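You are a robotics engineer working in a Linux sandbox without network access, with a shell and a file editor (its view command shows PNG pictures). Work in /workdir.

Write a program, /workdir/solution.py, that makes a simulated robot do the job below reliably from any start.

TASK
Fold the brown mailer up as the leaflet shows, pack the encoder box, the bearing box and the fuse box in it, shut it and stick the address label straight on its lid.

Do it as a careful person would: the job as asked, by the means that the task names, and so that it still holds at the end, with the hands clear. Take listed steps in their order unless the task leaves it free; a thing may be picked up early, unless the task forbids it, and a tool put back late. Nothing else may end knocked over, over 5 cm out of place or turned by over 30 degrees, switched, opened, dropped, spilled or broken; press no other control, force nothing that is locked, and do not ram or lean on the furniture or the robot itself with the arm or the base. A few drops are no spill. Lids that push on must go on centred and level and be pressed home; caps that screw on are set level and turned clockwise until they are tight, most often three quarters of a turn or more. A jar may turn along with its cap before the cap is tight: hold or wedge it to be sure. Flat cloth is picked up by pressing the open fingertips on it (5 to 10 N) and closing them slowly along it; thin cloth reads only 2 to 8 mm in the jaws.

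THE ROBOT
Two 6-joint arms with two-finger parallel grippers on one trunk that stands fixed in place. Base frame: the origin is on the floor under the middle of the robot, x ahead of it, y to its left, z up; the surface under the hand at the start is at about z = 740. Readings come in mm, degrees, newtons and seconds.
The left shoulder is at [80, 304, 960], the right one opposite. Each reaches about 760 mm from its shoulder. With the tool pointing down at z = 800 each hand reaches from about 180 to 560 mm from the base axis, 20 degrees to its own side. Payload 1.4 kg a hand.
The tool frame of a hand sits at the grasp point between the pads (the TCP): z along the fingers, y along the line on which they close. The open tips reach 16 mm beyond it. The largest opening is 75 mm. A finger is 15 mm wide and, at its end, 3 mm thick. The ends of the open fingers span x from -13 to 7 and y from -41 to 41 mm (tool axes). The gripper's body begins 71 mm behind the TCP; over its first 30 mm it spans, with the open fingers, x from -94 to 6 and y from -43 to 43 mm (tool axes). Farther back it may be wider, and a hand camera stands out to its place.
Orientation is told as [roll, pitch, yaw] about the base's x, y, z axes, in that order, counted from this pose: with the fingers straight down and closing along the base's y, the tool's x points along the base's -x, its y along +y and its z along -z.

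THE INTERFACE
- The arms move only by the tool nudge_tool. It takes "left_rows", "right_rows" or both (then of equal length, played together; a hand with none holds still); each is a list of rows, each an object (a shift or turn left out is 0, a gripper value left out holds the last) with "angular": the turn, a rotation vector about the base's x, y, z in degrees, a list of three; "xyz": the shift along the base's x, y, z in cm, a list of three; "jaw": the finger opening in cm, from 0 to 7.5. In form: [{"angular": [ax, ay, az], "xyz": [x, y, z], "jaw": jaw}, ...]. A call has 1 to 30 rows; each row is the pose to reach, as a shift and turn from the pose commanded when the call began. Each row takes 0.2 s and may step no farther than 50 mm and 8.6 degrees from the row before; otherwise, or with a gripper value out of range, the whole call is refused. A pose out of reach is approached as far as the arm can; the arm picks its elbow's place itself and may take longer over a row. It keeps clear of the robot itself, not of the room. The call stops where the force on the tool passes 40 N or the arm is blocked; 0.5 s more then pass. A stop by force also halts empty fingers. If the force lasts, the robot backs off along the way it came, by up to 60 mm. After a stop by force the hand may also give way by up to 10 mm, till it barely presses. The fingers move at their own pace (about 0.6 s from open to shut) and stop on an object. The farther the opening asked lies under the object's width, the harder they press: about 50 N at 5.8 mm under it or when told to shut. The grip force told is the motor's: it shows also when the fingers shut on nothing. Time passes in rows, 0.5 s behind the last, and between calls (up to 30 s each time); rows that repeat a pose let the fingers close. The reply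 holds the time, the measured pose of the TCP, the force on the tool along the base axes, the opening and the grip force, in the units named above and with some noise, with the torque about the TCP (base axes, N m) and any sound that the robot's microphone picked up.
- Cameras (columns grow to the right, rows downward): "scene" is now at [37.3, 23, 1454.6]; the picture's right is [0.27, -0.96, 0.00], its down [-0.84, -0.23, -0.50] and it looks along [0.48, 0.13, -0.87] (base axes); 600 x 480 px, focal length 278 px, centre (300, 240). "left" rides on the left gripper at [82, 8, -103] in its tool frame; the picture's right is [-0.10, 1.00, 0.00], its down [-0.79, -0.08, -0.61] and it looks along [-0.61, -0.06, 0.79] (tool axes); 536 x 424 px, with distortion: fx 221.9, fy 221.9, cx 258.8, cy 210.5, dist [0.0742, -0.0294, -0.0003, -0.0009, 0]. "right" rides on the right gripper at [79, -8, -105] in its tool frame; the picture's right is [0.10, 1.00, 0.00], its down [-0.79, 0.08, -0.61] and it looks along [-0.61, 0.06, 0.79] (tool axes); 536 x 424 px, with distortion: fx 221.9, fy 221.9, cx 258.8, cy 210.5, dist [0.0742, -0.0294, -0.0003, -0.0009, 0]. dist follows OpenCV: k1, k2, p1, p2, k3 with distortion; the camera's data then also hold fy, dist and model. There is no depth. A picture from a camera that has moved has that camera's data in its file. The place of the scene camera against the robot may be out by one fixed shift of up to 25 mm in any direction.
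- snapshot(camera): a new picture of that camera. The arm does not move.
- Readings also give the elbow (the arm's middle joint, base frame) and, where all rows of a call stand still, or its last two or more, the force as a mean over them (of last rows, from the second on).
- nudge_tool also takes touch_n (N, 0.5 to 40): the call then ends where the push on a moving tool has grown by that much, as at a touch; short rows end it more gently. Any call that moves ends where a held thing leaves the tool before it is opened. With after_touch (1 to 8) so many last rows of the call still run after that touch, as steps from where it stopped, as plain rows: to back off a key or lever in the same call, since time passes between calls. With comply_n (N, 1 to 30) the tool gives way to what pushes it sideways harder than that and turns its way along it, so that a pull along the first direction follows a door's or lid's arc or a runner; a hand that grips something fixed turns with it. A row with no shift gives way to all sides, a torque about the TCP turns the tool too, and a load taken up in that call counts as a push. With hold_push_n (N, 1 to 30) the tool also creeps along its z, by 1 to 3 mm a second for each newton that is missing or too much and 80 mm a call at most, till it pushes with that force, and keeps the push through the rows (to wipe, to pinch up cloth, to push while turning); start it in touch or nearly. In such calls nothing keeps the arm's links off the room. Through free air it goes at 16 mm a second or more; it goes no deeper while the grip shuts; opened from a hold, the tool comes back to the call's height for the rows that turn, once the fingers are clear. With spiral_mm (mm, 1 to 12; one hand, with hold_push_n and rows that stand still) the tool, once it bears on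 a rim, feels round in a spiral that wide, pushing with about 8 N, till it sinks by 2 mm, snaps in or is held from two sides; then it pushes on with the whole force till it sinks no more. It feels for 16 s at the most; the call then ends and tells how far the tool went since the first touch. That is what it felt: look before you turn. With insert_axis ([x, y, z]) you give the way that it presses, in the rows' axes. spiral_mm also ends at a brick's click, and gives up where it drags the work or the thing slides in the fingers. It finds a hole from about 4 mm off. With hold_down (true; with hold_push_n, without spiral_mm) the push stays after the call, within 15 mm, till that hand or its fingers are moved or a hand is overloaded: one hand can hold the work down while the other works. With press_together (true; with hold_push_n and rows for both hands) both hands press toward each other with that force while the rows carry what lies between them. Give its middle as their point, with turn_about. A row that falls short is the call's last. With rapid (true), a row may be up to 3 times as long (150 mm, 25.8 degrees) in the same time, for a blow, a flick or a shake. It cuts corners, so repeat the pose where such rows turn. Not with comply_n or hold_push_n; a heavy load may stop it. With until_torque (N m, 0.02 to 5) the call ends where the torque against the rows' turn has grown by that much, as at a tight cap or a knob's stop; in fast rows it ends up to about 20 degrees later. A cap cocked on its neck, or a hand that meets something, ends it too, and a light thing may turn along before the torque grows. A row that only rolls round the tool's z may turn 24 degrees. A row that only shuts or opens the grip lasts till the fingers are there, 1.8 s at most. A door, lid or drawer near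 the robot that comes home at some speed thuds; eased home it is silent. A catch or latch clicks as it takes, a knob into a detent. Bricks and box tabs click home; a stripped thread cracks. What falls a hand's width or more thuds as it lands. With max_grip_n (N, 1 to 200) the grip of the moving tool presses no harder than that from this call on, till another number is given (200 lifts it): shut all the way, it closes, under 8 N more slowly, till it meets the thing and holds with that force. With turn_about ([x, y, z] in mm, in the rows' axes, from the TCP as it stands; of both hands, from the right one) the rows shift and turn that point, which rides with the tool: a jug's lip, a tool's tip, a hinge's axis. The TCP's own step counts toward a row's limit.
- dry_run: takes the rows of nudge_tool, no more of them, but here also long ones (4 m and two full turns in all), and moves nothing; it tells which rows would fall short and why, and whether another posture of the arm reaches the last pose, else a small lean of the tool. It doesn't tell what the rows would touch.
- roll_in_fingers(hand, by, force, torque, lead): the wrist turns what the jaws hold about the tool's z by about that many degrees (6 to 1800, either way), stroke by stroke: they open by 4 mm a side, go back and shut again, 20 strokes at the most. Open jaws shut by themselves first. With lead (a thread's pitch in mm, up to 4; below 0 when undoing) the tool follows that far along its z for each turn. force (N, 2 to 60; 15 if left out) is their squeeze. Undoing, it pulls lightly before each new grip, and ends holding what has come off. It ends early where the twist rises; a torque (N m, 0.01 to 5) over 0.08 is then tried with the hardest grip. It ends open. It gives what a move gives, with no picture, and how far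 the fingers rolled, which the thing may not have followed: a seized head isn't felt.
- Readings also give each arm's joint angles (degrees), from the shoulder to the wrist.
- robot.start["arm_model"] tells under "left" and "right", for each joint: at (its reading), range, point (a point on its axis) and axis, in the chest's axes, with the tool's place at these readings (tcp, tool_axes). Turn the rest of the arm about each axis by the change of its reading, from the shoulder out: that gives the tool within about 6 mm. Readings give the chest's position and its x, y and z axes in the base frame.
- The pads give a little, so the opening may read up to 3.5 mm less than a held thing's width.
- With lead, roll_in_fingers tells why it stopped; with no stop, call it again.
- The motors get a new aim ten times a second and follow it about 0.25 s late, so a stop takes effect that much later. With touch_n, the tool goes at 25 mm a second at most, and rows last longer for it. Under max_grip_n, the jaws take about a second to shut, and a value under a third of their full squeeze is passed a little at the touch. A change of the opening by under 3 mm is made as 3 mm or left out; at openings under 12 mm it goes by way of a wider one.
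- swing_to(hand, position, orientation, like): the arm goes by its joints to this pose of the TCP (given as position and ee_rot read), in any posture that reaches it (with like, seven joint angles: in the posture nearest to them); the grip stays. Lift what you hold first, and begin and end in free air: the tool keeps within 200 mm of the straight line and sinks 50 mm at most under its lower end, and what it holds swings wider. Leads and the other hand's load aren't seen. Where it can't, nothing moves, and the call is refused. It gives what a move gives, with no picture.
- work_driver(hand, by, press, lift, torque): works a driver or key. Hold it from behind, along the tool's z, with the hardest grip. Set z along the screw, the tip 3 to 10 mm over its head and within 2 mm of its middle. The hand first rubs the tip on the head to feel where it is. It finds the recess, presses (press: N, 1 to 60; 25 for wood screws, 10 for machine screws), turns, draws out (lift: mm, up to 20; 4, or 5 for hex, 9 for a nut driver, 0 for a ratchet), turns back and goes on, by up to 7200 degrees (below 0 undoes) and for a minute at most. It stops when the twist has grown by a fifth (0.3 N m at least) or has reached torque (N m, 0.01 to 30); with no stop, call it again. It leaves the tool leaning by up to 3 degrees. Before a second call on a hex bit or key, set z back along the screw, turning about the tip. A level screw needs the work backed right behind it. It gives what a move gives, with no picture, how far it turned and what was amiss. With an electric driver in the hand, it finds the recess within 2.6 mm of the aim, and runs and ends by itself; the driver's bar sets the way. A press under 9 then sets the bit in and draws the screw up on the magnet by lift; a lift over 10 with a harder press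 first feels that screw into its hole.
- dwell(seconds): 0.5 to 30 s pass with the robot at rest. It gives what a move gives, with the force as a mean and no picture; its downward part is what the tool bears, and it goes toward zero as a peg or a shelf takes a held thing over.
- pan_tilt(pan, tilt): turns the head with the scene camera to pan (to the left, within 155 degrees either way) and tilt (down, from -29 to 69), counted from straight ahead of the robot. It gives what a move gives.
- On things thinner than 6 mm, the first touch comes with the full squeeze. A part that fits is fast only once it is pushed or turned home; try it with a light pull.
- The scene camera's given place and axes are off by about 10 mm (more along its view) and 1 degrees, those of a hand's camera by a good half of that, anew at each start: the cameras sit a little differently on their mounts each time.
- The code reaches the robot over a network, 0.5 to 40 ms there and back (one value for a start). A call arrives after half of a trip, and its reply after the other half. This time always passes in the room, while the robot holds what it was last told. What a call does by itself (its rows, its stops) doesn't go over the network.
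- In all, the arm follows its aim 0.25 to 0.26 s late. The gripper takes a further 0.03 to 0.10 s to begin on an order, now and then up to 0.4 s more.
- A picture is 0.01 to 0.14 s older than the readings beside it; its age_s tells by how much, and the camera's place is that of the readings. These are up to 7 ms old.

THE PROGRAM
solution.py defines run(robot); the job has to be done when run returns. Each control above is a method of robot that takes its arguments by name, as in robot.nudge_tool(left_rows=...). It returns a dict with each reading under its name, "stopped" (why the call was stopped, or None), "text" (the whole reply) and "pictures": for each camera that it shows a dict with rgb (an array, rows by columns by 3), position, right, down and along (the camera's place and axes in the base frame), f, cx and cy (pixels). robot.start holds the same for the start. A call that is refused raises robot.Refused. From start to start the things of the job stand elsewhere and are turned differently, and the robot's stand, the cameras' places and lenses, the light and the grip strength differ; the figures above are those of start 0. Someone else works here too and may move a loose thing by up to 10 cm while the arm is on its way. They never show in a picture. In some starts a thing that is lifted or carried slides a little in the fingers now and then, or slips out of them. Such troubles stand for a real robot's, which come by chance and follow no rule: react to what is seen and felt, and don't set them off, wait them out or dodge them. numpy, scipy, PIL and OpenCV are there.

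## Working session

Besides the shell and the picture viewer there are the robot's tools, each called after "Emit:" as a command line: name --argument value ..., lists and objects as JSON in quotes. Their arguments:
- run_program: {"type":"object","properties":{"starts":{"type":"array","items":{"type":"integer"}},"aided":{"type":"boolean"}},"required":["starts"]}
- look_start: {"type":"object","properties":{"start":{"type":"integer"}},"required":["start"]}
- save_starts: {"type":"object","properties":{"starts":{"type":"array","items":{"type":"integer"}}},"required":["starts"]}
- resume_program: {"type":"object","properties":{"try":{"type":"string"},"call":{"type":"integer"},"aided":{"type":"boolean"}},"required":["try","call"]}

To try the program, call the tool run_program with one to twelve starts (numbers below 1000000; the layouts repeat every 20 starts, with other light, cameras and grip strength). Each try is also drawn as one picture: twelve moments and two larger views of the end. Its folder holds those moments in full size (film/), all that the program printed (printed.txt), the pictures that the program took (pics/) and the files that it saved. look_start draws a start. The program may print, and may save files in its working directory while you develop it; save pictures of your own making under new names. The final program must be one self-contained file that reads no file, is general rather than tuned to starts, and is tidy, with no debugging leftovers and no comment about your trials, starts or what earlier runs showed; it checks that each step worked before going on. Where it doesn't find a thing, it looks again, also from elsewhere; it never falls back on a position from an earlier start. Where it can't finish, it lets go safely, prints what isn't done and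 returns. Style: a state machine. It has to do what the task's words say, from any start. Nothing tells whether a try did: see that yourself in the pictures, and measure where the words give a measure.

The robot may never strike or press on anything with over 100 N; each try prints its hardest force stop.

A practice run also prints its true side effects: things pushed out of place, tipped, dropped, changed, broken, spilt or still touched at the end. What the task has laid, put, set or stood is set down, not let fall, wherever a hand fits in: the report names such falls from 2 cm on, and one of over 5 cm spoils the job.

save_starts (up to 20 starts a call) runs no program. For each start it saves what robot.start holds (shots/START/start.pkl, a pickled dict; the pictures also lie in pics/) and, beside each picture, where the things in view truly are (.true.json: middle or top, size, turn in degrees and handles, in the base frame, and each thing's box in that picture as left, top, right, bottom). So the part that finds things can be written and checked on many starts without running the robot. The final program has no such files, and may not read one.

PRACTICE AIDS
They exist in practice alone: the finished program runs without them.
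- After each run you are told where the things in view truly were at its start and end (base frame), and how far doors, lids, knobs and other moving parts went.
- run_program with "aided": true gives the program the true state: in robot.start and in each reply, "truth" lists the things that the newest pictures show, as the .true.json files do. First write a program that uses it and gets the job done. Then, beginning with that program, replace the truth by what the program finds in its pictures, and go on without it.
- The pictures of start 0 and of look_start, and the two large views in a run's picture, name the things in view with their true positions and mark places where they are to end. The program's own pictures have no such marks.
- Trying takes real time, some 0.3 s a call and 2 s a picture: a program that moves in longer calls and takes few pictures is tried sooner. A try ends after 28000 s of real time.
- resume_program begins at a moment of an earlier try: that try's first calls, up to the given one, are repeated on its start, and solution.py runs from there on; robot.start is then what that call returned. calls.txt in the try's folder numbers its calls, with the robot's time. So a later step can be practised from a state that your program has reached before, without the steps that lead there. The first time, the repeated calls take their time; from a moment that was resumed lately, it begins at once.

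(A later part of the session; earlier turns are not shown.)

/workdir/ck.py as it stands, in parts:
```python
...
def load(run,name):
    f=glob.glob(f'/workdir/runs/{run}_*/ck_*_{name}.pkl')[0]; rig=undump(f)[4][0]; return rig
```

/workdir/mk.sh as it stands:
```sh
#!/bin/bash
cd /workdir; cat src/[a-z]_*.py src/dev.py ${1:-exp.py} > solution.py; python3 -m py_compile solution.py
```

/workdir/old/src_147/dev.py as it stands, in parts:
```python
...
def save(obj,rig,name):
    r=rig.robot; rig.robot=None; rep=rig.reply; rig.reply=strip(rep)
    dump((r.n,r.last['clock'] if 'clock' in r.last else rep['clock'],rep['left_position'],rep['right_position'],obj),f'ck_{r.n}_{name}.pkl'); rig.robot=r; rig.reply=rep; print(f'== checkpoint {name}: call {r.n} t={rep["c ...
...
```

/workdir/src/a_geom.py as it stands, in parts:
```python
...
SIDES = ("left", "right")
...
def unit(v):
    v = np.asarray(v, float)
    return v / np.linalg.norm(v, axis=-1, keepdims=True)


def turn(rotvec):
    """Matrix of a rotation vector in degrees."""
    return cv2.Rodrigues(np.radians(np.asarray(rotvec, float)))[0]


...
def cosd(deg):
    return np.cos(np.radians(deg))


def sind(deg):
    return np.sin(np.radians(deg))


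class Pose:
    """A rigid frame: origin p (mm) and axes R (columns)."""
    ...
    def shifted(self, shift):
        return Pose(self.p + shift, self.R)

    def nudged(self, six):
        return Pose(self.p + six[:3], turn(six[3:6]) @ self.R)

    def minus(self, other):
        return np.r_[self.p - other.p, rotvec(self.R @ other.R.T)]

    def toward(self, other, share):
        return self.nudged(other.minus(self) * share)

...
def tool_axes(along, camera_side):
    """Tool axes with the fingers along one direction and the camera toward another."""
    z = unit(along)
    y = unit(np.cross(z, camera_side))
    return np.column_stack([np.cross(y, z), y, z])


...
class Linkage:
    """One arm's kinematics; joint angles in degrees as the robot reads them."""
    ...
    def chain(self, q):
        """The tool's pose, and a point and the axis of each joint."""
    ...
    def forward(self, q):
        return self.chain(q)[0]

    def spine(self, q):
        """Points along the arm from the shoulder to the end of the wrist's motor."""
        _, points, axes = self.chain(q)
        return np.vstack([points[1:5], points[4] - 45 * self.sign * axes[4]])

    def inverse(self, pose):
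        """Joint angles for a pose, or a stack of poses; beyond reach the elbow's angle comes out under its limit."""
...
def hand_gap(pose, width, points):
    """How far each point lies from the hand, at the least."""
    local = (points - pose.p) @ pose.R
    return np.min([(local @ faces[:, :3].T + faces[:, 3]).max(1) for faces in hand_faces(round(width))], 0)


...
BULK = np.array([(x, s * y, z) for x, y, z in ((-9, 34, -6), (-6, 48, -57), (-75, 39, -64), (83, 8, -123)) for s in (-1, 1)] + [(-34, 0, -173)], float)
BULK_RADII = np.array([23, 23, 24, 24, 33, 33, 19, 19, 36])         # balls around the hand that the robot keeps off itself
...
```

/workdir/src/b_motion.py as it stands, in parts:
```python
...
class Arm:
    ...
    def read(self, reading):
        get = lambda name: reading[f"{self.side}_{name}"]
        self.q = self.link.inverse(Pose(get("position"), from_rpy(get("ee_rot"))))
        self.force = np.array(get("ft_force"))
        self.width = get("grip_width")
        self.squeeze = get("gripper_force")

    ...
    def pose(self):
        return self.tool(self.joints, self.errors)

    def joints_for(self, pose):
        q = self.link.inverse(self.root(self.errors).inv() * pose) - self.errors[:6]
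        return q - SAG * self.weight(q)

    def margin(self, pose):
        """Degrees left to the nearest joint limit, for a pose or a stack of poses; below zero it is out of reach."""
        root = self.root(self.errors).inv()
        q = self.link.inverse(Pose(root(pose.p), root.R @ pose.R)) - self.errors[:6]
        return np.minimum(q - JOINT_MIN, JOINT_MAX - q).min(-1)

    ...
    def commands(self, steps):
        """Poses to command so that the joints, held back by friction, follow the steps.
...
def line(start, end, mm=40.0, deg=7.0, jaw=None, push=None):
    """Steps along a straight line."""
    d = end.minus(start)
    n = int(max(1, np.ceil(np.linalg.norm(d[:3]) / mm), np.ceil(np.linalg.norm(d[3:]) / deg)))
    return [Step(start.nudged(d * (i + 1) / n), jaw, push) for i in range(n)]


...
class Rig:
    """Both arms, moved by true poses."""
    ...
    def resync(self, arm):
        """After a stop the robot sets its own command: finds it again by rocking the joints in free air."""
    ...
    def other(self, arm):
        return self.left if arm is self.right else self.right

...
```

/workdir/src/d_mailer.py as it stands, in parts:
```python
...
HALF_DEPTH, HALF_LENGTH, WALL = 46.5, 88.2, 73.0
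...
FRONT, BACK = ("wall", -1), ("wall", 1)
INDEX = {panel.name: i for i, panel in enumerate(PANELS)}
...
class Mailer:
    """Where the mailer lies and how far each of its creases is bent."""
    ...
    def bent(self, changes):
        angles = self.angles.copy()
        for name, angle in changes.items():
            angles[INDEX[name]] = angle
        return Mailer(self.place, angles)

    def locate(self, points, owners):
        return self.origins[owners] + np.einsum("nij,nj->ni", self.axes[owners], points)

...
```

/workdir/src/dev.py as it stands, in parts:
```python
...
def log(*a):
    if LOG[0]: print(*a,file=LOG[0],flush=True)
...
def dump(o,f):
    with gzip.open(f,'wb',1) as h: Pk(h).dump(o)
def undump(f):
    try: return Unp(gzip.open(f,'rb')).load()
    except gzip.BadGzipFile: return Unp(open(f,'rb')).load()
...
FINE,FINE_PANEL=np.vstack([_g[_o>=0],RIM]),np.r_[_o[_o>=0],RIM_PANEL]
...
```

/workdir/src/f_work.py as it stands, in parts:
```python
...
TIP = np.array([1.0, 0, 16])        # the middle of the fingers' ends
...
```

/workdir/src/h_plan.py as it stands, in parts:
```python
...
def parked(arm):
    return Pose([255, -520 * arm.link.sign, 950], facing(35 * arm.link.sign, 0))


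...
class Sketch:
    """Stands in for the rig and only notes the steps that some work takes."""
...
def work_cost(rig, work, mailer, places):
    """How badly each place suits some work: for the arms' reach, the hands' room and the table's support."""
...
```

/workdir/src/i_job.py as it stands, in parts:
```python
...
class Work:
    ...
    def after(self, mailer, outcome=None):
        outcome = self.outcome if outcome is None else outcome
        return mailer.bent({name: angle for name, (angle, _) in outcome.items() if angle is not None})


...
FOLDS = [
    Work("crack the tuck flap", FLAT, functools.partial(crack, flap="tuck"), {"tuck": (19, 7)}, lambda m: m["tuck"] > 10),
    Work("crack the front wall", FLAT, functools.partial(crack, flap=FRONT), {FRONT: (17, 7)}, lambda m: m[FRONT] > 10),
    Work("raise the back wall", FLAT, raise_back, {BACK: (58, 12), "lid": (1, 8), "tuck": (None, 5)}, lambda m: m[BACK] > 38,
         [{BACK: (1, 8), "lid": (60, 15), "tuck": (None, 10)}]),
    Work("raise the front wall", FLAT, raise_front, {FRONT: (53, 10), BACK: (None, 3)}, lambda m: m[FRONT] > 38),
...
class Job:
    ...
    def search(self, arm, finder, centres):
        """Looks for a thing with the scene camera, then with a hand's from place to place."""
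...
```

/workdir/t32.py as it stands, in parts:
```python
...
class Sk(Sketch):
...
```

```bash
cd /workdir; cat > t38.py <<'E'
from t32 import *
def balls2(arm,pose):
    q=arm.link.inverse(pose); sp=arm.link.spine(q)
    links=np.vstack([np.linspace(a,b,n) for a,b,n in zip(sp[1:],sp[2:],(6,3,2))])
    return np.vstack([pose(BULK),links]),np.r_[BULK_RADII,np.full(len(links),40)]
def cmd(arm,steps):
    out={}
    arm.q=arm.joints_for(steps[0].pose.shifted(40*Z))
    for s,p in zip(steps,arm.commands(steps)): out[id(s)]=p,arm.link.forward(arm.joints_for(s.pose))
    return out
def gap2(rig,act,m):
    sk=Sk(act,m); L,R=cmd(rig.left,sk.left.steps),cmd(rig.right,sk.right.steps); res=[]
    for a_,b_ in((0,0),(0,1),(1,1)):
        best=(999,)
        for k,(l,r) in enumerate(sk.pairs):
            (a,ra),(b,rb)=balls2(rig.left,L[id(l)][a_]),balls2(rig.right,R[id(r)][b_]); g=cdist(a,b)-ra[:,None]-rb
            i,j=np.unravel_index(g.argmin(),g.shape); best=min(best,(round(g.min()),k,int(i),int(j)))
        res.append(best)
    return res
if __name__=='__main__':
  for n in(7,11,12):
    for d in sorted(glob.glob('runs/15[689]_start*')):
        f=sorted(glob.glob(d+f'/ck_*_fold{n+1}.pkl')+glob.glob(d+'/ck_*_pack0.pkl')*(n==12),key=lambda f:int(f.split('/')[-1].split('_')[1]))
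        f0=sorted(glob.glob(d+f'/ck_*_fold{n}.pkl'),key=lambda f:int(f.split('/')[-1].split('_')[1]))
        if not f0 or n>7: continue
        try: j0=undump(f0[0])[0]; j1=undump(f[0])[0] if f else j0
        except Exception as e: continue
        m=Mailer(j1.rig.mailer.place,j0.rig.mailer.angles); print(n,d[5:],m.place.round(),gap2(j0.rig,FOLDS[n].act,m),'MEET' if 'other arm' in open(d+'/log.txt').read().split(f'== fold{n}',1)[1].split(f'== fold{n+1}')[0] else '',j0.rig.left.errors[3:6].round(1),j0.rig.right.errors[3:6].round(1))
E
python3 t38.py
```

```text
7 156_start0 [ 410.   82. -269.] [(9, 121, 4, 5), (5, 113, 2, 3), (10, 114, 2, 3)]  [-3.8  0.5  1.1] [ 2.  -2.4 -1.8]
7 156_start3 [397.  68.  89.] [(13, 121, 4, 5), (11, 113, 4, 5), (15, 114, 4, 5)]  [-3.   2.  -0.7] [1.7 0.7 5.9]
7 156_start4 [394.  79.  90.] [(6, 121, 2, 3), (4, 113, 2, 3), (8, 114, 2, 3)]  [-3.7  1.2 -0.8] [ 5.2 -0.4 -0.9]
7 156_start5 [414.  70.  88.] [(16, 122, 2, 3), (12, 113, 2, 3), (17, 51, 2, 3)]  [-1.4  1.6  0.4] [ 0.1 -0.4  0.1]
7 156_start7 [ 430.   24. -269.] [(15, 51, 2, 3), (11, 113, 2, 3), (16, 51, 2, 3)]  [-1.9  0.5 -1.1] [ 0.7 -0.2 -2.5]
7 158_start16 [ 414.   66. -632.] [(7, 51, 4, 5), (6, 113, 4, 5), (8, 51, 4, 5)]  [ 1.6  0.7 -0.1] [-3.3 -3.1  2.6]
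7 158_start18 [415.  67.  89.] [(15, 51, 2, 3), (11, 113, 2, 3), (15, 51, 2, 3)]  [-0.2  1.1 -2. ] [-0.5 -0.3 -3.1]
7 158_start19 [411.  77.  90.] [(9, 54, 4, 5), (6, 113, 4, 5), (10, 51, 4, 5)]  [ 0.8 -0.1  0.6] [0.3 0.  1.6]
7 158_start9 [ 414.   87. -270.] [(11, 51, 4, 5), (7, 113, 4, 5), (12, 51, 4, 5)]  [-0.4  1.3  1.5] [2.4 0.4 1.9]
7 159_start10 [413.  72.  90.] [(5, 51, 4, 5), (2, 113, 4, 5), (5, 51, 4, 5)]  [ 1.2 -1.1  2.7] [-1.7 -1.3  2.1]
7 159_start11 [ 399.   72. -270.] [(16, 51, 4, 5), (12, 113, 4, 5), (17, 51, 4, 5)]  [-3.1  2.  -1.5] [-0.2 -0.3  2.5]
7 159_start12 [ 411.   90. -270.] [(14, 54, 2, 3), (10, 113, 2, 3), (14, 51, 2, 3)]  [ 0.8  2.4 -0.6] [ 0.7  0.2 -1. ]
7 159_start13 [ 398.   64. -269.] [(7, 122, 2, 3), (3, 113, 2, 3), (7, 51, 2, 3)]  [4.2 1.6 0.7] [ 1.8 -0.5 -2.4]
7 159_start14 [ 399.   58. -270.] [(12, 51, 4, 5), (9, 113, 4, 5), (13, 51, 4, 5)] MEET [-0.6 -1.2  0.3] [-3.5 -2.   0.8]
7 159_start16 [ 410.   73. -629.] [(8, 51, 4, 5), (7, 113, 4, 5), (9, 51, 4, 5)]  [ 1.7  0.7 -0.2] [-3.2 -3.1  2.6]
7 159_start18 [411.  73.  89.] [(14, 122, 2, 3), (11, 113, 2, 3), (15, 51, 2, 3)]  [-0.1  1.2 -2. ] [-0.5 -0.2 -3.1]
7 159_start8 [ 412.   68. -270.] [(3, 122, 4, 5), (-1, 113, 4, 5), (4, 114, 4, 5)]  [ 0.4 -1.5  6.4] [ 2.7  1.3 -1.6]
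```

```bash
cd /workdir; grep -l 'dry_run' *.py old/*.py old/*/*.py runs/*/solution.py 2>/dev/null | head; f=$(grep -l 'dry_run' runs/*/solution.py | tail -1); echo $f; grep -n -B12 -A14 'dry_run' $f | tail -60 | cut -c1-200; head -c 1500 $(dirname $f)/printed.txt; python3 -c "
import pickle; s=pickle.load(open('shots/0/start.pkl','rb')); print(s['arm_model'].keys(), s['arm_model']['left'].keys())"
```

```text
old/exp_trunk.py
runs/003_start4/solution.py
runs/048_start4/solution.py
runs/091_start4/solution.py
runs/153_start0/solution.py
runs/153_start1/solution.py
runs/153_start2/solution.py
runs/154_start0/solution.py
runs/154_start0/solution.py
2545-    arm=rig.left; rig.play({arm:line(arm.goal,Pose([380,250,900],facing(0,0)))})
2546-    rng=np.random.default_rng(int(abs(robot.start['left_position'][0]*1000))); out=[]; t0=time.time()
2547-    while time.time()-t0<330 and len(out)<1200:
2548-        yaw=rng.uniform(-180,180); lean=rng.normal(0,22,2).clip(-50,50)
2549-        R=turn([*lean,0])@turn(Z*yaw)@FINGERS_DOWN
2550-        z=rng.choice([rng.uniform(745,800),rng.uniform(745,960)]); end=np.array([rng.uniform(90,190),rng.uniform(-100,560),z])
2551-        way=unit([1,rng.normal(0,.4),abs(rng.normal(0,.2))]); poses=[Pose(end+way*d,R) for d in np.linspace(230,0,29)]
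2552-        q=np.array([arm.link.inverse(p) for p in poses]); m=np.minimum(q-JOINT_MIN,JOINT_MAX-q).min(1)
2553-        if m[:8].min()<3: continue
2554-        n=int(np.argmax(np.r_[m,-1]<1)); poses=poses[:n]
2555-        if trunk_gap(poses[-1](BULK))>50 and rng.uniform()<.8: continue
2556-        rows=[dict(xyz=(p.minus(arm.command)[:3]/10).tolist(),angular=p.minus(arm.command)[3:].tolist()) for p in poses]
2557:        try: o=robot.dry_run(left_rows=rows)
2558-        except robot.Refused as e: continue
2559-        out.append(([(p.p,p.R) for p in poses],o['text']))
2560-    pickle.dump(out,open('trunk.pkl','wb')); print(len(out),out[0][1][:300])
778 left hand would fall short: row 18, 19, 20, 21, 22, 23, 24, 25, 26, 27, 28, 29 (row 18: the arm would meet the robot's body; short by 7.0 mm and 0.0 degrees; no clear posture reaches the last pose from here)
dict_keys(['left', 'right']) dict_keys(['at', 'range', 'point', 'axis', 'slides', 'tcp', 'tool_axes'])
```

```bash
cd /workdir; sed -n 1,8p old/exp_trunk.py | cut -c1-200; cat > exp_arm.py <<'E'
class Sk(Sketch):
    def play(s,paths,settle=0,**o):
        Sketch.play(s,paths); s.pairs=getattr(s,'pairs',[])
        for arm,steps in paths.items():
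            o=s.other(arm)
            if o.steps:
                for i,st in enumerate(steps):
                    ot=paths[o][min(i,len(paths[o])-1)] if o in paths else o.steps[-1]
                    s.pairs.append((st,ot) if arm.side=='left' else (ot,st))
def balls2(arm,pose):
    q=arm.link.inverse(pose); sp=arm.link.spine(q)
    links=np.vstack([np.linspace(a,b,n) for a,b,n in zip(sp[1:],sp[2:],(6,3,2))])
    return np.vstack([pose(BULK),links]),np.r_[BULK_RADII,np.full(len(links),40)]
def run(robot):
    rig=Rig(robot); rng=np.random.default_rng(int(abs(robot.start['left_position'][0]*1000))); out=[]; t0=time.time()
    m=Mailer((0,0,0)); states=[]
    for w in FOLDS: states.append(m); m=w.after(m)
    rig.play({a:line(a.goal,parked(a),jaw=0) for a in rig.arms.values()})
    def G(l,r):
        (a,ra),(b,rb)=balls2(rig.left,l),balls2(rig.right,r); g=cdist(a,b)-ra[:,None]-rb; i,j=np.unravel_index(g.argmin(),g.shape); return g.min(),a[i]-b[j]
    while time.time()-t0<240:
        n=rng.choice([7,7,7,8,9,10,11,11,12,12]); w=FOLDS[n]; place=w.home+rng.normal(0,1,3)*[18,18,8]+[0,0,8*(n in(9,10))]
        sk=Sk(w.act,Mailer(place,states[n].angles)); up=Z*70
        pairs=sorted(((G(l.pose,r.pose)[0]+rng.normal(0,6),k) for k,(l,r) in enumerate(sk.pairs)))[:8]
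        l,r=sk.pairs[pairs[0][1]]; hold=r.pose.shifted(up); arm=rig.right
        if arm.margin(hold)<4: continue
        try: rig.play({arm:line(arm.goal,hold,jaw=0)},2)
        except Trouble: rig.resync(arm); continue
        here=arm.link.forward(arm.q)
        for k in range(14):
            l=sk.pairs[pairs[rng.integers(len(pairs))][1]][0].pose.shifted(up).nudged(rng.normal(0,1,6)*[12,12,14,4,4,6]); g,way=G(l,here); way=unit(unit(way)+rng.normal(0,.15,3))
            poses=[l.shifted(way*(d-g)) for d in np.linspace(54,-30,29)]
            if min(rig.left.margin(p) for p in poses)<4: continue
            rows=[dict(xyz=(p.minus(rig.left.command)[:3]/10).tolist(),angular=p.minus(rig.left.command)[3:].tolist()) for p in poses]
            jaw=float(rng.choice([0,45,70])); rows[0]['jaw']=jaw/10
            try: o=robot.dry_run(left_rows=rows)
            except robot.Refused as e: continue
            out.append((int(n),(here.p,here.R),(arm.command.p,arm.command.R),[(p.p,p.R) for p in poses],o['text'],jaw))
    pickle.dump(out,open('arms.pkl','wb')); print(len(out),out[0][4][:300])
E
./mk.sh exp_arm.py
```

```text
def run(robot):
    import pickle
    rig=Rig(Counting(robot)); rig.play({a:line(a.goal,parked(a),jaw=75) for a in rig.arms.values()})
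    arm=rig.left; rig.play({arm:line(arm.goal,Pose([380,250,900],facing(0,0)))})
    rng=np.random.default_rng(int(abs(robot.start['left_position'][0]*1000))); out=[]; t0=time.time()
    while time.time()-t0<330 and len(out)<1200:
        yaw=rng.uniform(-180,180); lean=rng.normal(0,22,2).clip(-50,50)
        R=turn([*lean,0])@turn(Z*yaw)@FINGERS_DOWN
```

Emit:
run_program --starts '[0,3]' --aided true

```text
start 0: the program crashed; ended at 4 s after 1 calls; force stops 0; side effects: none; picture: runs/160_start0/film.png
truly, at the start (base frame, mm): brown mailer middle [333.0, 198.0, 741.0], turned -127.0 degrees; encoder box middle [566.0, 359.0, 748.0], turned -72.0 degrees; brown mailer inside top [337.0, 195.0, 743.0], turned -127.0 degrees; bearing box middle [263.0, 408.0, 748.0], turned 150.0 degrees; fuse box middle [409.0, 492.0, 748.0], turned -36.0 degrees; address label middle [480.0, -233.0, 815.0], turned -52.0 degrees; brown mailer left front ear middle [332.0, 331.0, 741.0], turned to -0.0 degrees (shut 90.0, open 0.0); brown mailer right inner wall middle [211.0, 35.0, 741.0], turned to -0.0 degrees (shut 90.0, open 0.0); brown mailer front wall middle [267.0, 247.0, 741.0], turned to -0.0 degrees (shut 90.0, open 0.0); brown mailer right wall top middle [234.0, 66.0, 741.0], turned to -0.0 degrees (shut 90.0, open 0.0); brown mailer left outer wall middle [409.0, 298.0, 741.0], turned to -0.0 degrees (shut 90.0, open 0.0); brown mailer right back ear middle [335.0, 65.0, 741.0], turned to 0.0 degrees (shut 90.0, open 0.0); brown mailer right outer wall middle [258.0, 98.0, 741.0], turned to -0.0 degrees (shut 90.0, open 0.0); brown mailer left wall top middle [432.0, 330.0, 741.0], turned to -0.0 degrees (shut 90.0, open 0.0); brown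 mailer left inner wall middle [456.0, 361.0, 741.0], turned to -0.0 degrees (shut 90.0, open 0.0); brown mailer right lid wing middle [402.0, 17.0, 741.0], turned to 0.0 degrees (shut 90.0, open 0.0)
truly, at the end (base frame, mm): brown mailer middle [333.0, 198.0, 741.0], turned -127.0 degrees; encoder box middle [566.0, 359.0, 748.0], turned -72.0 degrees; brown mailer inside top [337.0, 195.0, 743.0], turned -127.0 degrees; bearing box middle [263.0, 408.0, 748.0], turned 150.0 degrees; fuse box middle [409.0, 492.0, 748.0], turned -36.0 degrees; address label middle [480.0, -233.0, 815.0], turned -52.0 degrees; brown mailer left front ear middle [332.0, 331.0, 741.0], turned to -0.0 degrees (shut 90.0, open 0.0); brown mailer left inner wall middle [456.0, 361.0, 741.0], turned to -0.0 degrees (shut 90.0, open 0.0); brown mailer left wall top middle [432.0, 330.0, 741.0], turned to -0.0 degrees (shut 90.0, open 0.0); brown mailer left outer wall middle [409.0, 298.0, 741.0], turned to -0.0 degrees (shut 90.0, open 0.0); brown mailer front wall middle [267.0, 247.0, 741.0], turned to -0.0 degrees (shut 90.0, open 0.0); brown mailer left back ear middle [462.0, 233.0, 741.0], turned to 0.0 degrees (shut 90.0, open 0.0); brown mailer right front ear middle [205.0, 162.0, 741.0], turned to -0.0 degrees (shut 90.0, open 0.0); label feeder middle [517.0, -204.0, 777.0], turned -52.0 degrees
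truly, parts that move: brown mailer left front ear turns from 90 (shut) to 0 (open) degrees: -0 at the start, -0 to -0 on the way, -0 at the end; brown mailer right inner wall turns from 90 (shut) to 0 (open) degrees: -0 at the start, -0 to -0 on the way, -0 at the end; brown mailer front wall turns from 90 (shut) to 0 (open) degrees: -0 at the start, -0 to -0 on the way, -0 at the end; brown mailer right wall top turns from 90 (shut) to 0 (open) degrees: -0 at the start, -0 to -0 on the way, -0 at the end; brown mailer left outer wall turns from 90 (shut) to 0 (open) degrees: -0 at the start, -0 to -0 on the way, -0 at the end; brown mailer right back ear turns from 90 (shut) to 0 (open) degrees: 0 at the start, 0 to 0 on the way, 0 at the end; brown mailer right outer wall turns from 90 (shut) to 0 (open) degrees: -0 at the start, -0 to -0 on the way, -0 at the end; brown mailer left wall top turns from 90 (shut) to 0 (open) degrees: -0 at the start, -0 to -0 on the way, -0 at the end
Traceback (most recent call last):
  File "solution.py", line 2856, in run
    rig.play({a:line(a.goal,parked(a),jaw=0) for a in rig.arms.values()})
    ~~~~~~~~^^^^^^^^^^^^^^^^^^^^^^^^^^^^^^^^^^^^^^^^^^^^^^^^^^^^^^^^^^^^^
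  File "solution.py", line 2759, in <lambda>
    old=getattr(cls,name); setattr(cls,name,lambda self,*a,**k:f(old,self,*a,**k))
                                                               ~^^^^^^^^^^^^^^^^^
  File "solution.py", line 2769, in _
    t=true_mailer(rig); m=rig.mailer
  File "solution.py", line 2712, in true_mailer
    if 'brown mailer' not in t: return None
       ^^^^^^^^^^^^^^^^^^^^^^^
TypeError: argument of type 'function' is not iterable

start 3: the program crashed; ended at 3 s after 1 calls; force stops 0; side effects: none; picture: runs/160_start3/film.png
truly, at the start (base frame, mm): brown mailer middle [342.0, -99.0, 741.0], turned -97.0 degrees; encoder box middle [274.0, 132.0, 748.0], turned -60.0 degrees; brown mailer inside top [346.0, -99.0, 743.0], turned -97.0 degrees; bearing box middle [374.0, 250.0, 748.0], turned -123.0 degrees; fuse box middle [269.0, 295.0, 748.0], turned -156.0 degrees; address label middle [376.0, -446.0, 815.0], turned -115.0 degrees; brown mailer left inner wall middle [367.0, 104.0, 741.0], turned to -0.0 degrees (shut 90.0, open 0.0); brown mailer left wall top middle [362.0, 65.0, 741.0], turned to -0.0 degrees (shut 90.0, open 0.0); brown mailer left outer wall middle [358.0, 26.0, 741.0], turned to -0.0 degrees (shut 90.0, open 0.0); brown mailer left front ear middle [274.0, 16.0, 741.0], turned to -0.0 degrees (shut 90.0, open 0.0); brown mailer front wall middle [260.0, -88.0, 741.0], turned to -0.0 degrees (shut 90.0, open 0.0); brown mailer left back ear middle [436.0, -4.0, 741.0], turned to 0.0 degrees (shut 90.0, open 0.0); brown mailer right front ear middle [249.0, -193.0, 741.0], turned to -0.0 degrees (shut 90.0, open 0.0); brown mailer right outer wall middle [327.0, -223.0, 741.0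], turned to -0.0 degrees (shut 90.0, open 0.0); brown mailer right wall top middle [322.0, -262.0, 741.0], turned to -0.0 degrees (shut 90.0, open 0.0); brown mailer back wall middle [425.0, -109.0, 741.0], turned to -0.0 degrees (shut 90.0, open 0.0)
truly, at the end (base frame, mm): brown mailer middle [342.0, -99.0, 741.0], turned -97.0 degrees; encoder box middle [274.0, 132.0, 748.0], turned -60.0 degrees; brown mailer inside top [346.0, -99.0, 743.0], turned -97.0 degrees; bearing box middle [374.0, 250.0, 748.0], turned -123.0 degrees; fuse box middle [269.0, 295.0, 748.0], turned -156.0 degrees; address label middle [376.0, -446.0, 815.0], turned -115.0 degrees; label feeder middle [419.0, -466.0, 777.0], turned -115.0 degrees; brown mailer right inner wall middle [318.0, -301.0, 741.0], turned to -0.0 degrees (shut 90.0, open 0.0); brown mailer right wall top middle [322.0, -262.0, 741.0], turned to -0.0 degrees (shut 90.0, open 0.0); brown mailer right outer wall middle [327.0, -223.0, 741.0], turned to -0.0 degrees (shut 90.0, open 0.0); brown mailer right front ear middle [249.0, -193.0, 741.0], turned to -0.0 degrees (shut 90.0, open 0.0); brown mailer right back ear middle [410.0, -213.0, 741.0], turned to 0.0 degrees (shut 90.0, open 0.0); brown mailer right lid wing middle [491.0, -221.0, 741.0], turned to 0.0 degrees (shut 90.0, open 0.0)
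truly, parts that move: brown mailer left inner wall turns from 90 (shut) to 0 (open) degrees: -0 at the start, -0 to -0 on the way, -0 at the end; brown mailer left wall top turns from 90 (shut) to 0 (open) degrees: -0 at the start, -0 to -0 on the way, -0 at the end; brown mailer left outer wall turns from 90 (shut) to 0 (open) degrees: -0 at the start, -0 to -0 on the way, -0 at the end; brown mailer left front ear turns from 90 (shut) to 0 (open) degrees: -0 at the start, -0 to -0 on the way, -0 at the end; brown mailer front wall turns from 90 (shut) to 0 (open) degrees: -0 at the start, -0 to -0 on the way, -0 at the end; brown mailer left back ear turns from 90 (shut) to 0 (open) degrees: 0 at the start, 0 to 0 on the way, 0 at the end; brown mailer right front ear turns from 90 (shut) to 0 (open) degrees: -0 at the start, -0 to -0 on the way, -0 at the end; brown mailer right outer wall turns from 90 (shut) to 0 (open) degrees: -0 at the start, -0 to -0 on the way, -0 at the end
Traceback (most recent call last):
  File "solution.py", line 2856, in run
    rig.play({a:line(a.goal,parked(a),jaw=0) for a in rig.arms.values()})
    ~~~~~~~~^^^^^^^^^^^^^^^^^^^^^^^^^^^^^^^^^^^^^^^^^^^^^^^^^^^^^^^^^^^^^
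  File "solution.py", line 2759, in <lambda>
    old=getattr(cls,name); setattr(cls,name,lambda self,*a,**k:f(old,self,*a,**k))
                                                               ~^^^^^^^^^^^^^^^^^
  File "solution.py", line 2769, in _
    t=true_mailer(rig); m=rig.mailer
  File "solution.py", line 2712, in true_mailer
    if 'brown mailer' not in t: return None
       ^^^^^^^^^^^^^^^^^^^^^^^
TypeError: argument of type 'function' is not iterable
```

```bash
cd /workdir; sed -i 's/rig=Rig(robot);/rig=Rig(Counting(robot));/' exp_arm.py; ./mk.sh exp_arm.py
```

```text
(no output)
```

Emit:
run_program --starts '[3]' --aided true

```text
start 3: the program ran to its end; ended at 129 s after 380 calls; force stops 0; side effects: none; picture: runs/161_start3/film.png
truly, at the start (base frame, mm): brown mailer middle [342.0, -99.0, 741.0], turned -97.0 degrees; encoder box middle [274.0, 132.0, 748.0], turned -60.0 degrees; brown mailer inside top [346.0, -99.0, 743.0], turned -97.0 degrees; bearing box middle [374.0, 250.0, 748.0], turned -123.0 degrees; fuse box middle [269.0, 295.0, 748.0], turned -156.0 degrees; address label middle [376.0, -446.0, 815.0], turned -115.0 degrees; brown mailer left inner wall middle [367.0, 104.0, 741.0], turned to -0.0 degrees (shut 90.0, open 0.0); brown mailer left wall top middle [362.0, 65.0, 741.0], turned to -0.0 degrees (shut 90.0, open 0.0); brown mailer left outer wall middle [358.0, 26.0, 741.0], turned to -0.0 degrees (shut 90.0, open 0.0); brown mailer left front ear middle [274.0, 16.0, 741.0], turned to -0.0 degrees (shut 90.0, open 0.0); brown mailer front wall middle [260.0, -88.0, 741.0], turned to -0.0 degrees (shut 90.0, open 0.0); brown mailer left back ear middle [436.0, -4.0, 741.0], turned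 to 0.0 degrees (shut 90.0, open 0.0); brown mailer right front ear middle [249.0, -193.0, 741.0], turned to -0.0 degrees (shut 90.0, open 0.0); brown mailer right outer wall middle [327.0, -223.0, 741.0], turned to -0.0 degrees (shut 90.0, open 0.0); brown mailer right wall top middle [322.0, -262.0, 741.0], turned to -0.0 degrees (shut 90.0, open 0.0); brown mailer back wall middle [425.0, -109.0, 741.0], turned to -0.0 degrees (shut 90.0, open 0.0)
truly, at the end (base frame, mm): brown mailer middle [342.0, -99.0, 741.0], turned -97.0 degrees; encoder box middle [274.0, 132.0, 748.0], turned -60.0 degrees; brown mailer inside top [346.0, -99.0, 743.0], turned -97.0 degrees; bearing box middle [374.0, 250.0, 748.0], turned -123.0 degrees; fuse box middle [269.0, 295.0, 748.0], turned -156.0 degrees; brown mailer left outer wall middle [358.0, 26.0, 741.0], turned to -0.0 degrees (shut 90.0, open 0.0); brown mailer left back ear middle [436.0, -4.0, 741.0], turned to 0.0 degrees (shut 90.0, open 0.0); brown mailer left front ear middle [274.0, 16.0, 741.0], turned to -0.0 degrees (shut 90.0, open 0.0); brown mailer left wall top middle [362.0, 65.0, 741.0], turned to -0.0 degrees (shut 90.0, open 0.0); brown mailer back wall middle [425.0, -109.0, 741.0], turned to -0.0 degrees (shut 90.0, open 0.0); brown mailer front wall middle [260.0, -88.0, 741.0], turned to -0.0 degrees (shut 90.0, open 0.0); brown mailer left inner wall middle [367.0, 104.0, 741.0], turned to -0.0 degrees (shut 90.0, open 0.0); brown mailer left lid wing middle [517.0, -16.0, 741.0], turned to 0.0 degrees (shut 90.0, open 0.0); brown mailer lid middle [506.0, -119.0, 741.0], turned to -0.0 degrees (shut 90.0, open 0.0); brown mailer right back ear middle [410.0, -213.0, 741.0], turned to 0.0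 degrees (shut 90.0, open 0.0); brown mailer right front ear middle [249.0, -193.0, 741.0], turned to -0.0 degrees (shut 90.0, open 0.0)
truly, parts that move: brown mailer left inner wall turns from 90 (shut) to 0 (open) degrees: -0 at the start, -0 to -0 on the way, -0 at the end; brown mailer left wall top turns from 90 (shut) to 0 (open) degrees: -0 at the start, -0 to -0 on the way, -0 at the end; brown mailer left outer wall turns from 90 (shut) to 0 (open) degrees: -0 at the start, -0 to -0 on the way, -0 at the end; brown mailer left front ear turns from 90 (shut) to 0 (open) degrees: -0 at the start, -0 to -0 on the way, -0 at the end; brown mailer front wall turns from 90 (shut) to 0 (open) degrees: -0 at the start, -0 to -0 on the way, -0 at the end; brown mailer left back ear turns from 90 (shut) to 0 (open) degrees: 0 at the start, 0 to 0 on the way, 0 at the end; brown mailer right front ear turns from 90 (shut) to 0 (open) degrees: -0 at the start, -0 to -0 on the way, -0 at the end; brown mailer right outer wall turns from 90 (shut) to 0 (open) degrees: -0 at the start, -0 to -0 on the way, -0 at the end
340 every row is in reach
```

```bash
cd /workdir; cat > t39.py <<'E'
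from t38 import *
import re
D=pickle.load(open('runs/161_start3/arms.pkl','rb'))
class A: 
    def __init__(s,side): s.link=Linkage(side)
L,R=A('left'),A('right')
rows=[]
for n,here,cmd_,poses,text,jaw in D:
    m=re.search(r'short: row ([\d, ]+) \(row (\d+): ([^;]*)',text)
    first=int(m.group(2)) if m else None; why=m.group(3) if m else ''
    def G(k):
        (a,ra),(b,rb)=balls2(L,Pose(*poses[k])),balls2(R,Pose(*here)); g=cdist(a,b)-ra[:,None]-rb; i,j=np.unravel_index(g.argmin(),g.shape); return round(g.min()),int(i),int(j)
    rows.append((n,jaw,first,why,G(first-1) if first else G(-1)))
print(collections.Counter(r[3] for r in rows))
for n in sorted({r[0] for r in rows}):
    print(n,'hit',sorted((r[4],int(r[1])) for r in rows if r[0]==n and 'other' in r[3] and r[2]>1)[::2]); print('   first',sum(r[2]==1 for r in rows if r[0]==n),'free',sorted(r[4][0] for r in rows if r[0]==n and not r[2]))
print([d[4] for d in D if 'other' in d[4]][:3])
E
python3 t39.py | cut -c1-900
```

```text
Counter({'': 179, 'the arm would meet the other arm': 161})
7 hit [((-30, 4, 5), 0), ((-28, 4, 5), 70), ((-26, 4, 5), 0), ((-26, 4, 5), 45), ((-25, 4, 5), 0), ((-24, 2, 3), 70), ((-24, 4, 5), 0), ((-24, 4, 5), 70), ((-23, 2, 3), 70), ((-23, 4, 5), 0), ((-23, 4, 5), 70), ((-21, 2, 3), 45), ((-20, 2, 3), 0), ((-18, 2, 3), 0), ((-18, 4, 5), 0), ((-17, 2, 3), 0), ((-17, 4, 19), 45), ((-16, 2, 3), 70), ((-16, 4, 19), 70), ((-15, 2, 3), 0), ((-15, 4, 5), 45), ((-15, 4, 19), 0), ((-14, 2, 3), 0), ((-14, 4, 5), 0), ((-14, 4, 5), 45), ((-13, 4, 5), 70), ((-12, 2, 3), 0), ((-12, 4, 5), 45), ((-12, 4, 5), 70), ((-11, 4, 5), 45), ((-9, 4, 5), 0), ((-9, 4, 5), 45), ((-9, 4, 5), 70), ((-7, 2, 3), 45), ((-7, 4, 5), 45), ((-6, 2, 3), 45), ((-6, 4, 5), 45), ((-6, 4, 5), 70), ((-3, 2, 3), 0), ((-2, 2, 3),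 45), ((-1, 4, 5), 45), ((1, 4, 5), 0), ((3, 4, 5), 0), ((3, 4, 5), 45), ((4, 4, 5), 45), ((6, 4, 5), 0), ((9, 19, 5), 0), ((18, 19, 19), 45)]
   first 0 free [-29, -29, -27, -27, -27, -27, -26, -25, -24, -23, -22, -22]
8 hit []
   first 0 free [-30, -30, -30, -30, -30, -30, -30, -30, -30, -30, -30, -30, -30, -30, -30, -29, -29, -29, -29, -29, -29, -29, -28, -28, -28, -28, -28, -28]
9 hit []
   first 0 free [-30, -30, -30, -30, -30, -29, -29, -29, -29, -29, -29, -27, -27, -25]
10 hit []
   first 0 free [-30, -30, -30, -30, -29, -29, -29, -29, -29, -29, -28, -28, -28, -28, -28, -28, -28, -27, -27, -27, -26, -26, -24]
11 hit [((-28, 0, 4), 45), ((-27, 0, 19), 45), ((-26, 0, 4), 45), ((-26, 4, 14), 45), ((-24, 4, 19), 0), ((-24, 4, 19), 45), ((-24, 4, 19), 70), ((-23, 4, 14), 0), ((-23, 4, 19), 45), ((-21, 0, 4), 0), ((-21, 4, 14), 45), ((-21, 4, 14), 45), ((-20, 0, 19), 70), ((-19, 0, 4), 70), ((-18, 0, 4), 45), ((-18, 4, 14), 45), ((-18, 4, 19), 45), ((-17, 0, 4), 0), ((-17, 4, 19), 0), ((-17, 4, 19), 0), ((-17, 4, 19), 45), ((-17, 4, 19), 70), ((-16, 4, 19), 0), ((-15, 4, 14), 0), ((-15, 4, 19), 0), ((-15, 4, 19), 45), ((-14, 0, 4), 0), ((-14, 4, 19), 70), ((-12, 4, 14), 0), ((-9, 4, 19), 0), ((-8, 4, 19), 0), ((-7, 4, 14), 0)]
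   first 0 free [-30, -30, -30, -30, -30, -30, -30, -30, -30, -30, -29, -29, -29, -29, -29, -29, -29, -29, -29, -28, -28, -28, -28, -28, -28, -28, -28, -28, -28, -28, -28, -27, -27, -27, -27, -26, -26, -26, -26, -26, -26, -25, -25, -25, -25, -25, -25, -25, -24, -24, -24, -23, -23, -23, -22, -21, -21, -21, -19, -19, -18, -10]
12 hit [((-20, 4, 19), 0)]
   first 0 free [-30, -30, -30, -30, -30, -29, -29, -29, -29, -29, -29, -29, -29, -29, -29, -28, -28, -28, -28, -28, -28, -27, -27, -27, -27, -27, -27, -26, -26, -25, -25, -25, -24, -23, -22, -22, -21, -18, -17, -8]
['left hand would fall short: row 27, 28, 29 (row 27: the arm would meet the other arm; short by 4.0 mm and 0.0 degrees; no clear posture reaches the last pose from here; it does with the tool turned by [-14.0, 4.0, 0.0] degrees about the base axes)', 'left hand would fall short: row 18, 19, 20, 21, 22, 23, 24, 25, 26, 27, 28, 29 (row 18: the arm would meet the other arm; short by 4.0 mm and 0.0 degrees; no clear posture reaches the last pose from here; it does with the tool turned by [-14.0, 5.0, -1.0] degrees about the base axes)', 'left hand would fall short: row 28, 29 (row 28: the arm would meet the other arm; short by 5.0 mm and 0.0 degrees; no clear posture reaches the last pose from here; it does with the tool turned by [-13.0, 7.0, 2.0] degrees about the base axes)']
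```

```bash
cd /workdir; cat > t40.py <<'E'
from t38 import *
import re
from scipy.optimize import least_squares
D=pickle.load(open('runs/161_start3/arms.pkl','rb'))
LK={s:Linkage(s) for s in SIDES}
def frames(side,pose):
    "origins and axes (mirrored for the right arm) of forearm, link4, link5, tool"
    lk=LK[side]; q=lk.inverse(pose); s=lk.sign
    R1=turn(Z*s*q[0]); R3=R1@turn(Y*(q[1]+q[2]-90)); R4=R3@turn(Y*q[3]); R5=R4@turn(Z*s*(90-q[4])); p=lk.chain(q)[1]
    M=np.diag([1,-s,1.]); return np.array([p[3],p[4],p[4],pose.p]),np.array([R3@M,R4@M,R5@M,pose.R@M])
B=[(0,-120,0,0,35),(0,-60,0,0,35),(0,0,0,0,36),(0,0,20,0,30),(0,0,-20,0,30),(1,0,0,0,35),(1,0,0,40,32),(1,0,0,-40,32),(1,-35,0,0,30),(2,45,0,0,32)]
B+=[(3,x,s*y,z,r) for x,y,z,r in((-9,30,-6,12),(-10,44,-70,16),(-72,40,-75,20),(-44,44,-85,20)) for s in(-1,1)]+[(3,83,8,-115,22),(3,-44,0,-125,35)]
B=np.array(B,float); K=B[:,0].astype(int); x0=B[:,1:].ravel()
def gaps(x,FL,FR):
    b=x.reshape(-1,4); w=lambda F:F[0][:,K]+np.einsum('nkij,kj->nki',F[1][:,K],b[:,:3])
    return np.linalg.norm(w(FL)[:,:,None]-w(FR)[:,None],axis=-1)-b[:,3,None]-b[:,3]
def stack(side,ps):
    f=[frames(side,p) for p in ps]; return np.array([a for a,_ in f]),np.array([b for _,b in f])
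if __name__=='__main__':
    S_=[]
    for n,here,cmd_,poses,text,jaw in D:
        m=re.search(r'row (\d+): the arm would meet the other',text)
        if m:
            k=int(m.group(1))-1
            if k: S_.append((n,Pose(*poses[k-1]).toward(Pose(*poses[k]),.5),Pose(*here),1))
        else: S_.append((n,Pose(*poses[-1]),Pose(*here),0))
    FL,FR=stack('left',[s[1] for s in S_]),stack('right',[s[2] for s in S_]); hit=np.array([s[3] for s in S_],bool)
    def res(x,T):
        g=gaps(x,FL,FR).reshape(len(hit),-1); m=g.min(1); m=m-T*np.log(np.exp(-(g-m[:,None])/T).sum(1))
        return np.r_[np.where(hit,m,np.minimum(m,0)),(x-x0)*.25]
    x=x0
    for T in(5,2,.7): x=least_squares(res,x,args=(T,),max_nfev=25,loss='soft_l1',f_scale=3).x; r=res(x,T)[:len(hit)]; print(T,r[hit].std(),np.abs(r).max())
    print(np.c_[K,x.reshape(-1,4).round()]); g=gaps(x,FL,FR).reshape(len(hit),-1)
    for n in(7,11,12): print(n,collections.Counter(divmod(int(k),len(K)) for k,s in zip(g.argmin(1),S_) if s[3] and s[0]==n))
    np.save('balls.npy',x)
E
time python3 t40.py
```

```text
5 2.550049545226374 9.148798218177797
2 2.599905980419435 7.818326767870176
0.7 2.6032295112611723 6.8606906903352645
[[   0. -120.    0.    0.   35.]
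 [   0.  -60.    0.    0.   35.]
 [   0.   -1.   -4.    8.   39.]
 [   0.    0.   20.    0.   30.]
 [   0.   -6.  -21.   -1.   29.]
 [   1.    0.   -0.   16.   36.]
 [   1.   12.  -26.   75.   11.]
 [   1.    0.    0.  -40.   32.]
 [   1.  -14.   -5.   59.   33.]
 [   2.   45.   -0.    0.   32.]
 [   3.  -23.  -19.   -7.   -3.]
 [   3.   -8.   30.   -9.    8.]
 [   3.  -13.  -43.  -70.   16.]
 [   3.  -10.   44.  -70.   16.]
 [   3.  -74.  -16.  -73.   28.]
 [   3.  -78.   40.  -85.   21.]
 [   3.  -43.  -40.  -83.   20.]
 [   3.  -44.   44.  -85.   20.]
 [   3.   80.   10. -122.   13.]
 [   3.  -44.   -0. -125.   35.]]
7 Counter({(8, 6): 36, (8, 8): 32, (5, 6): 10, (6, 6): 7, (6, 8): 3, (14, 6): 3, (5, 8): 1, (8, 2): 1, (2, 8): 1, (12, 16): 1})
11 Counter({(14, 8): 47, (14, 2): 6, (10, 8): 5, (14, 4): 2, (10, 15): 1, (11, 15): 1, (14, 6): 1, (16, 8): 1})
12 Counter({(14, 8): 2})
real	0m22.633s
user	0m22.134s
sys	0m6.541s
```

```bash
cd /workdir; cat > t41.py <<'E'
from t40 import *
x=np.load('balls.npy')
def gap3(rig,act,m):
    sk=Sk(act,m); L,R=cmd(rig.left,sk.left.steps),cmd(rig.right,sk.right.steps); o=[]
    for a_,b_ in((0,0),(0,1)):
        g=gaps(x,stack('left',[L[id(l)][a_] for l,r in sk.pairs]),stack('right',[R[id(r)][b_] for l,r in sk.pairs])); k=np.unravel_index(g.argmin(),g.shape); o.append((round(g.min()),*map(int,k)))
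    return min(o)
def cases(n,pat='runs/15[689]_start*'):
    for d in sorted(glob.glob(pat)):
        key=lambda f:int(f.split('/')[-1].split('_')[1])
        f0=sorted(glob.glob(d+f'/ck_*_fold{n}.pkl'),key=key)
        if not f0: continue
        seg=open(d+'/log.txt').read().split(f'== fold{n} ',1)[1].split('\n== ')[0]; G=re.findall(r'\[(\d+)\] GLANCE',seg)
        if not G: continue
        fs=[f for f in sorted(glob.glob(d+'/fit_*.pkl'),key=lambda f:int(f.split('_')[-1][:-4])) if int(f.split('_')[-1][:-4])<int(G[0])]
        try: j=undump(f0[0])[0]; t=undump(fs[-1])[-1]
        except Exception: continue
        dd=np.array(re.findall(r'GLANCE \w+ d\[(.*?)\]',seg)[0].split(),float); 
        yield d[5:],j.rig,Mailer(t.place+dd,j.rig.mailer.angles),'other arm' in seg
if __name__=='__main__':
    C=list(cases(7)); wg=S.wall_grip
    for d,rig,m,meet in C: print(d,m.place.round(),gap3(rig,FOLDS[7].act,m),'MEET'*meet)
    for lean in(-25,-15,15,25):
        def g(s,c):
            R=tool_axes([0,-sind(lean),-cosd(lean)],c*Y); return Pose([s*(HALF_LENGTH-3),0,45]-R@TIP,R)
        S.wall_grip=g; print(lean,[(gap3(rig,FOLDS[7].act,m)[0],gap3(rig,FOLDS[6].act,m)[0],round(work_cost(rig,FOLDS[7].act,m,m.place[None])[0])) for d,rig,m,meet in C[::2]])
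    S.wall_grip=wg
    for n in(8,9,10,11,12): print(n,[(gap3(rig,FOLDS[n].act,m)[0],'MEET'*meet) for d,rig,m,meet in cases(n)])
E
python3 t41.py
```

```text
156_start0 [ 408.   84. -269.] (14, 54, 8, 6) 
156_start3 [395.  71.  89.] (24, 51, 8, 6) 
156_start4 [393.  83.  90.] (24, 115, 16, 6) 
156_start5 [411.  72.  89.] (22, 51, 8, 6) 
156_start7 [ 429.   28. -270.] (19, 51, 6, 6) 
158_start16 [ 412.   68. -632.] (4, 51, 6, 6) 
158_start18 [415.  66.  89.] (21, 51, 6, 6) 
158_start19 [409.  81.  90.] (13, 51, 6, 6) 
158_start9 [ 407.   88. -270.] (21, 51, 8, 6) 
159_start10 [413.  73.  89.] (3, 51, 6, 6) 
159_start11 [ 397.   74. -270.] (20, 51, 8, 6) 
159_start12 [ 410.   93. -270.] (26, 51, 8, 6) 
159_start13 [ 393.   64. -269.] (13, 51, 6, 6) 
159_start14 [ 397.   58. -270.] (2, 51, 6, 6) MEET
159_start16 [ 409.   75. -629.] (5, 51, 6, 6) 
159_start18 [409.  75.  90.] (22, 51, 6, 6) 
159_start8 [ 411.   71. -270.] (10, 51, 6, 6) Traceback (most recent call last):
  File "/workdir/t41.py", line 26, in <module>
    S.wall_grip=g; print(lean,[(gap3(rig,FOLDS[7].act,m)[0],gap3(rig,FOLDS[6].act,m)[0],round(work_cost(rig,FOLDS[7].act,m,m.place[None])[0])) for d,rig,m,meet in C[::2]])
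                                                            ~~~~^^^^^^^^^^^^^^^^^^^^
  File "/workdir/t41.py", line 4, in gap3
    sk=Sk(act,m); L,R=cmd(rig.left,sk.left.steps),cmd(rig.right,sk.right.steps); o=[]
                      ~~~^^^^^^^^^^^^^^^^^^^^^^^^
  File "/workdir/t38.py", line 8, in cmd
    arm.q=arm.joints_for(steps[0].pose.shifted(40*Z))
                         ~~~~~^^^
IndexError: list index out of range
```

```bash
cd /workdir; sed -i 's/gap3(rig,FOLDS\[6\].act,m)\[0\],/gap3(rig,FOLDS[6].act,m.bent({("ear",1,1):0,("ear",1,-1):0,("inner",1):0}))[0],/; s/for d,rig,m,meet in C: print.*/pass/' t41.py; python3 t41.py | cut -c1-330
```

```text
-25 [(32, 74, 8004), (29, 71, 8000), (31, 81, 8034), (44, 89, 8000), (49, 93, 8000), (36, 79, 8000), (25, 82, 8034), (46, 78, 8000), (34, 78, 8000)]
-15 [(15, 61, 8004), (18, 67, 1373), (33, 70, 8034), (35, 75, 8000), (32, 79, 8000), (27, 69, 8000), (28, 70, 8034), (23, 63, 8000), (23, 64, 8000)]
15 [(19, 72, 4), (23, 83, 0), (32, 76, 34), (26, 73, 0), (25, 74, 0), (26, 75, 0), (21, 70, 34), (12, 58, 0), (21, 64, 0)]
25 [(30, 93, 4), (36, 100, 0), (33, 91, 34), (28, 87, 0), (29, 91, 0), (29, 93, 0), (23, 81, 34), (13, 68, 0), (27, 81, 0)]
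8 [(17, ''), (23, ''), (17, ''), (22, ''), (20, ''), (22, ''), (19, ''), (20, ''), (17, ''), (24, ''), (25, ''), (17, ''), (23, ''), (22, ''), (12, '')]
9 [(13, ''), (22, ''), (10, ''), (24, ''), (19, ''), (13, ''), (21, ''), (19, ''), (12, ''), (23, ''), (25, ''), (13, ''), (24, ''), (11, '')]
10 [(19, ''), (28, ''), (22, ''), (31, ''), (31, ''), (19, ''), (26, ''), (30, ''), (22, ''), (29, ''), (22, ''), (22, ''), (29, ''), (32, '')]
11 [(22, ''), (19, ''), (8, 'MEET'), (29, ''), (29, ''), (23, 'MEET'), (27, ''), (28, ''), (24, ''), (26, ''), (26, ''), (24, ''), (31, ''), (24, '')]
12 [(48, ''), (54, ''), (53, ''), (50, ''), (49, ''), (42, 'MEET'), (45, 'MEET'), (49, ''), (40, ''), (54, ''), (46, ''), (43, ''), (51, ''), (40, '')]
```

```bash
cd /workdir; cat > t42.py <<'E'
from t41 import *
C=[c for c in cases(7) if c[0] in('159_start14','159_start10','156_start3')]; wg=S.wall_grip
def ev(place,act=FOLDS[7].act): return [(gap3(rig,act,Mailer(place,m.angles))[0],round(work_cost(rig,act,m,np.array([place],float))[0]),round(work_cost(rig,FOLDS[6].act,m.bent({("ear",1,1):0,("ear",1,-1):0,("inner",1):0}),np.array([place],float))[0])) for d,rig,m,meet in C]
for p in((405,75,90),(405,75,80),(405,75,70),(405,75,100),(405,75,110),(405,40,90),(405,110,90),(440,75,90)): print(p,ev(p))
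for lean,along in((0,-20),(0,20),(8,0),(10,10),(12,0),(10,-10)):
    def g(s,c):
        R=tool_axes([0,-sind(lean),-cosd(lean)],c*Y); return Pose([s*(HALF_LENGTH-3),along,45]-R@TIP,R)
    S.wall_grip=g; m=C[0][2].bent({BACK:56}); k=np.isin(FINE_PANEL,[INDEX['lid'],INDEX['wing',-1],INDEX[BACK],INDEX[FRONT]]); pts=m.locate(FINE[k],FINE_PANEL[k])
    print(lean,along,'card',round(hand_gap(m.pose*g(-1,1),9,pts).min()),ev((405,75,90)),[e[0] for e in ev((405,75,80))],[e[0] for e in ev((405,75,100))])
E
python3 t42.py
```

```text
(405, 75, 90) [(24, 207, 0), (3, 4, 0), (4, 217, 0)]
(405, 75, 80) [(28, 2225, 1432), (7, 0, 0), (9, 135, 0)]
(405, 75, 70) [(19, 8000, 8000), (10, 8000, 8000), (12, 8000, 8000)]
(405, 75, 100) [(17, 0, 0), (8, 0, 0), (9, 397, 22)]
(405, 75, 110) [(18, 0, 8000), (17, 8000, 16000), (18, 8844, 16000)]
(405, 40, 90) [(22, 34, 0), (1, 0, 0), (3, 0, 0)]
(405, 110, 90) [(28, 1507, 304), (6, 1769, 262), (9, 1868, 361)]
(440, 75, 90) [(28, 1507, 0), (4, 8000, 8000), (6, 8217, 8000)]
0 -20 card 37 [(22, 207, 0), (11, 4, 0), (11, 229, 11)] [28, 6, 7] [20, 18, 19]
0 20 card 19 [(27, 207, 0), (6, 4, 0), (8, 217, 0)] [20, 9, 12] [22, 1, 3]
8 0 card 12 [(28, 207, 0), (8, 4, 0), (10, 217, 0)] [20, 7, 10] [26, 3, 6]
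10 10 card 2 [(26, 207, 0), (13, 4, 0), (17, 217, 0)] [22, 4, 7] [33, 9, 12]
12 0 card 4 [(27, 207, 0), (15, 4, 0), (18, 217, 0)] [23, 4, 7] [34, 9, 11]
10 -10 card 14 [(29, 207, 0), (7, 4, 0), (9, 217, 0)] [21, 9, 12] [25, 3, 6]
```

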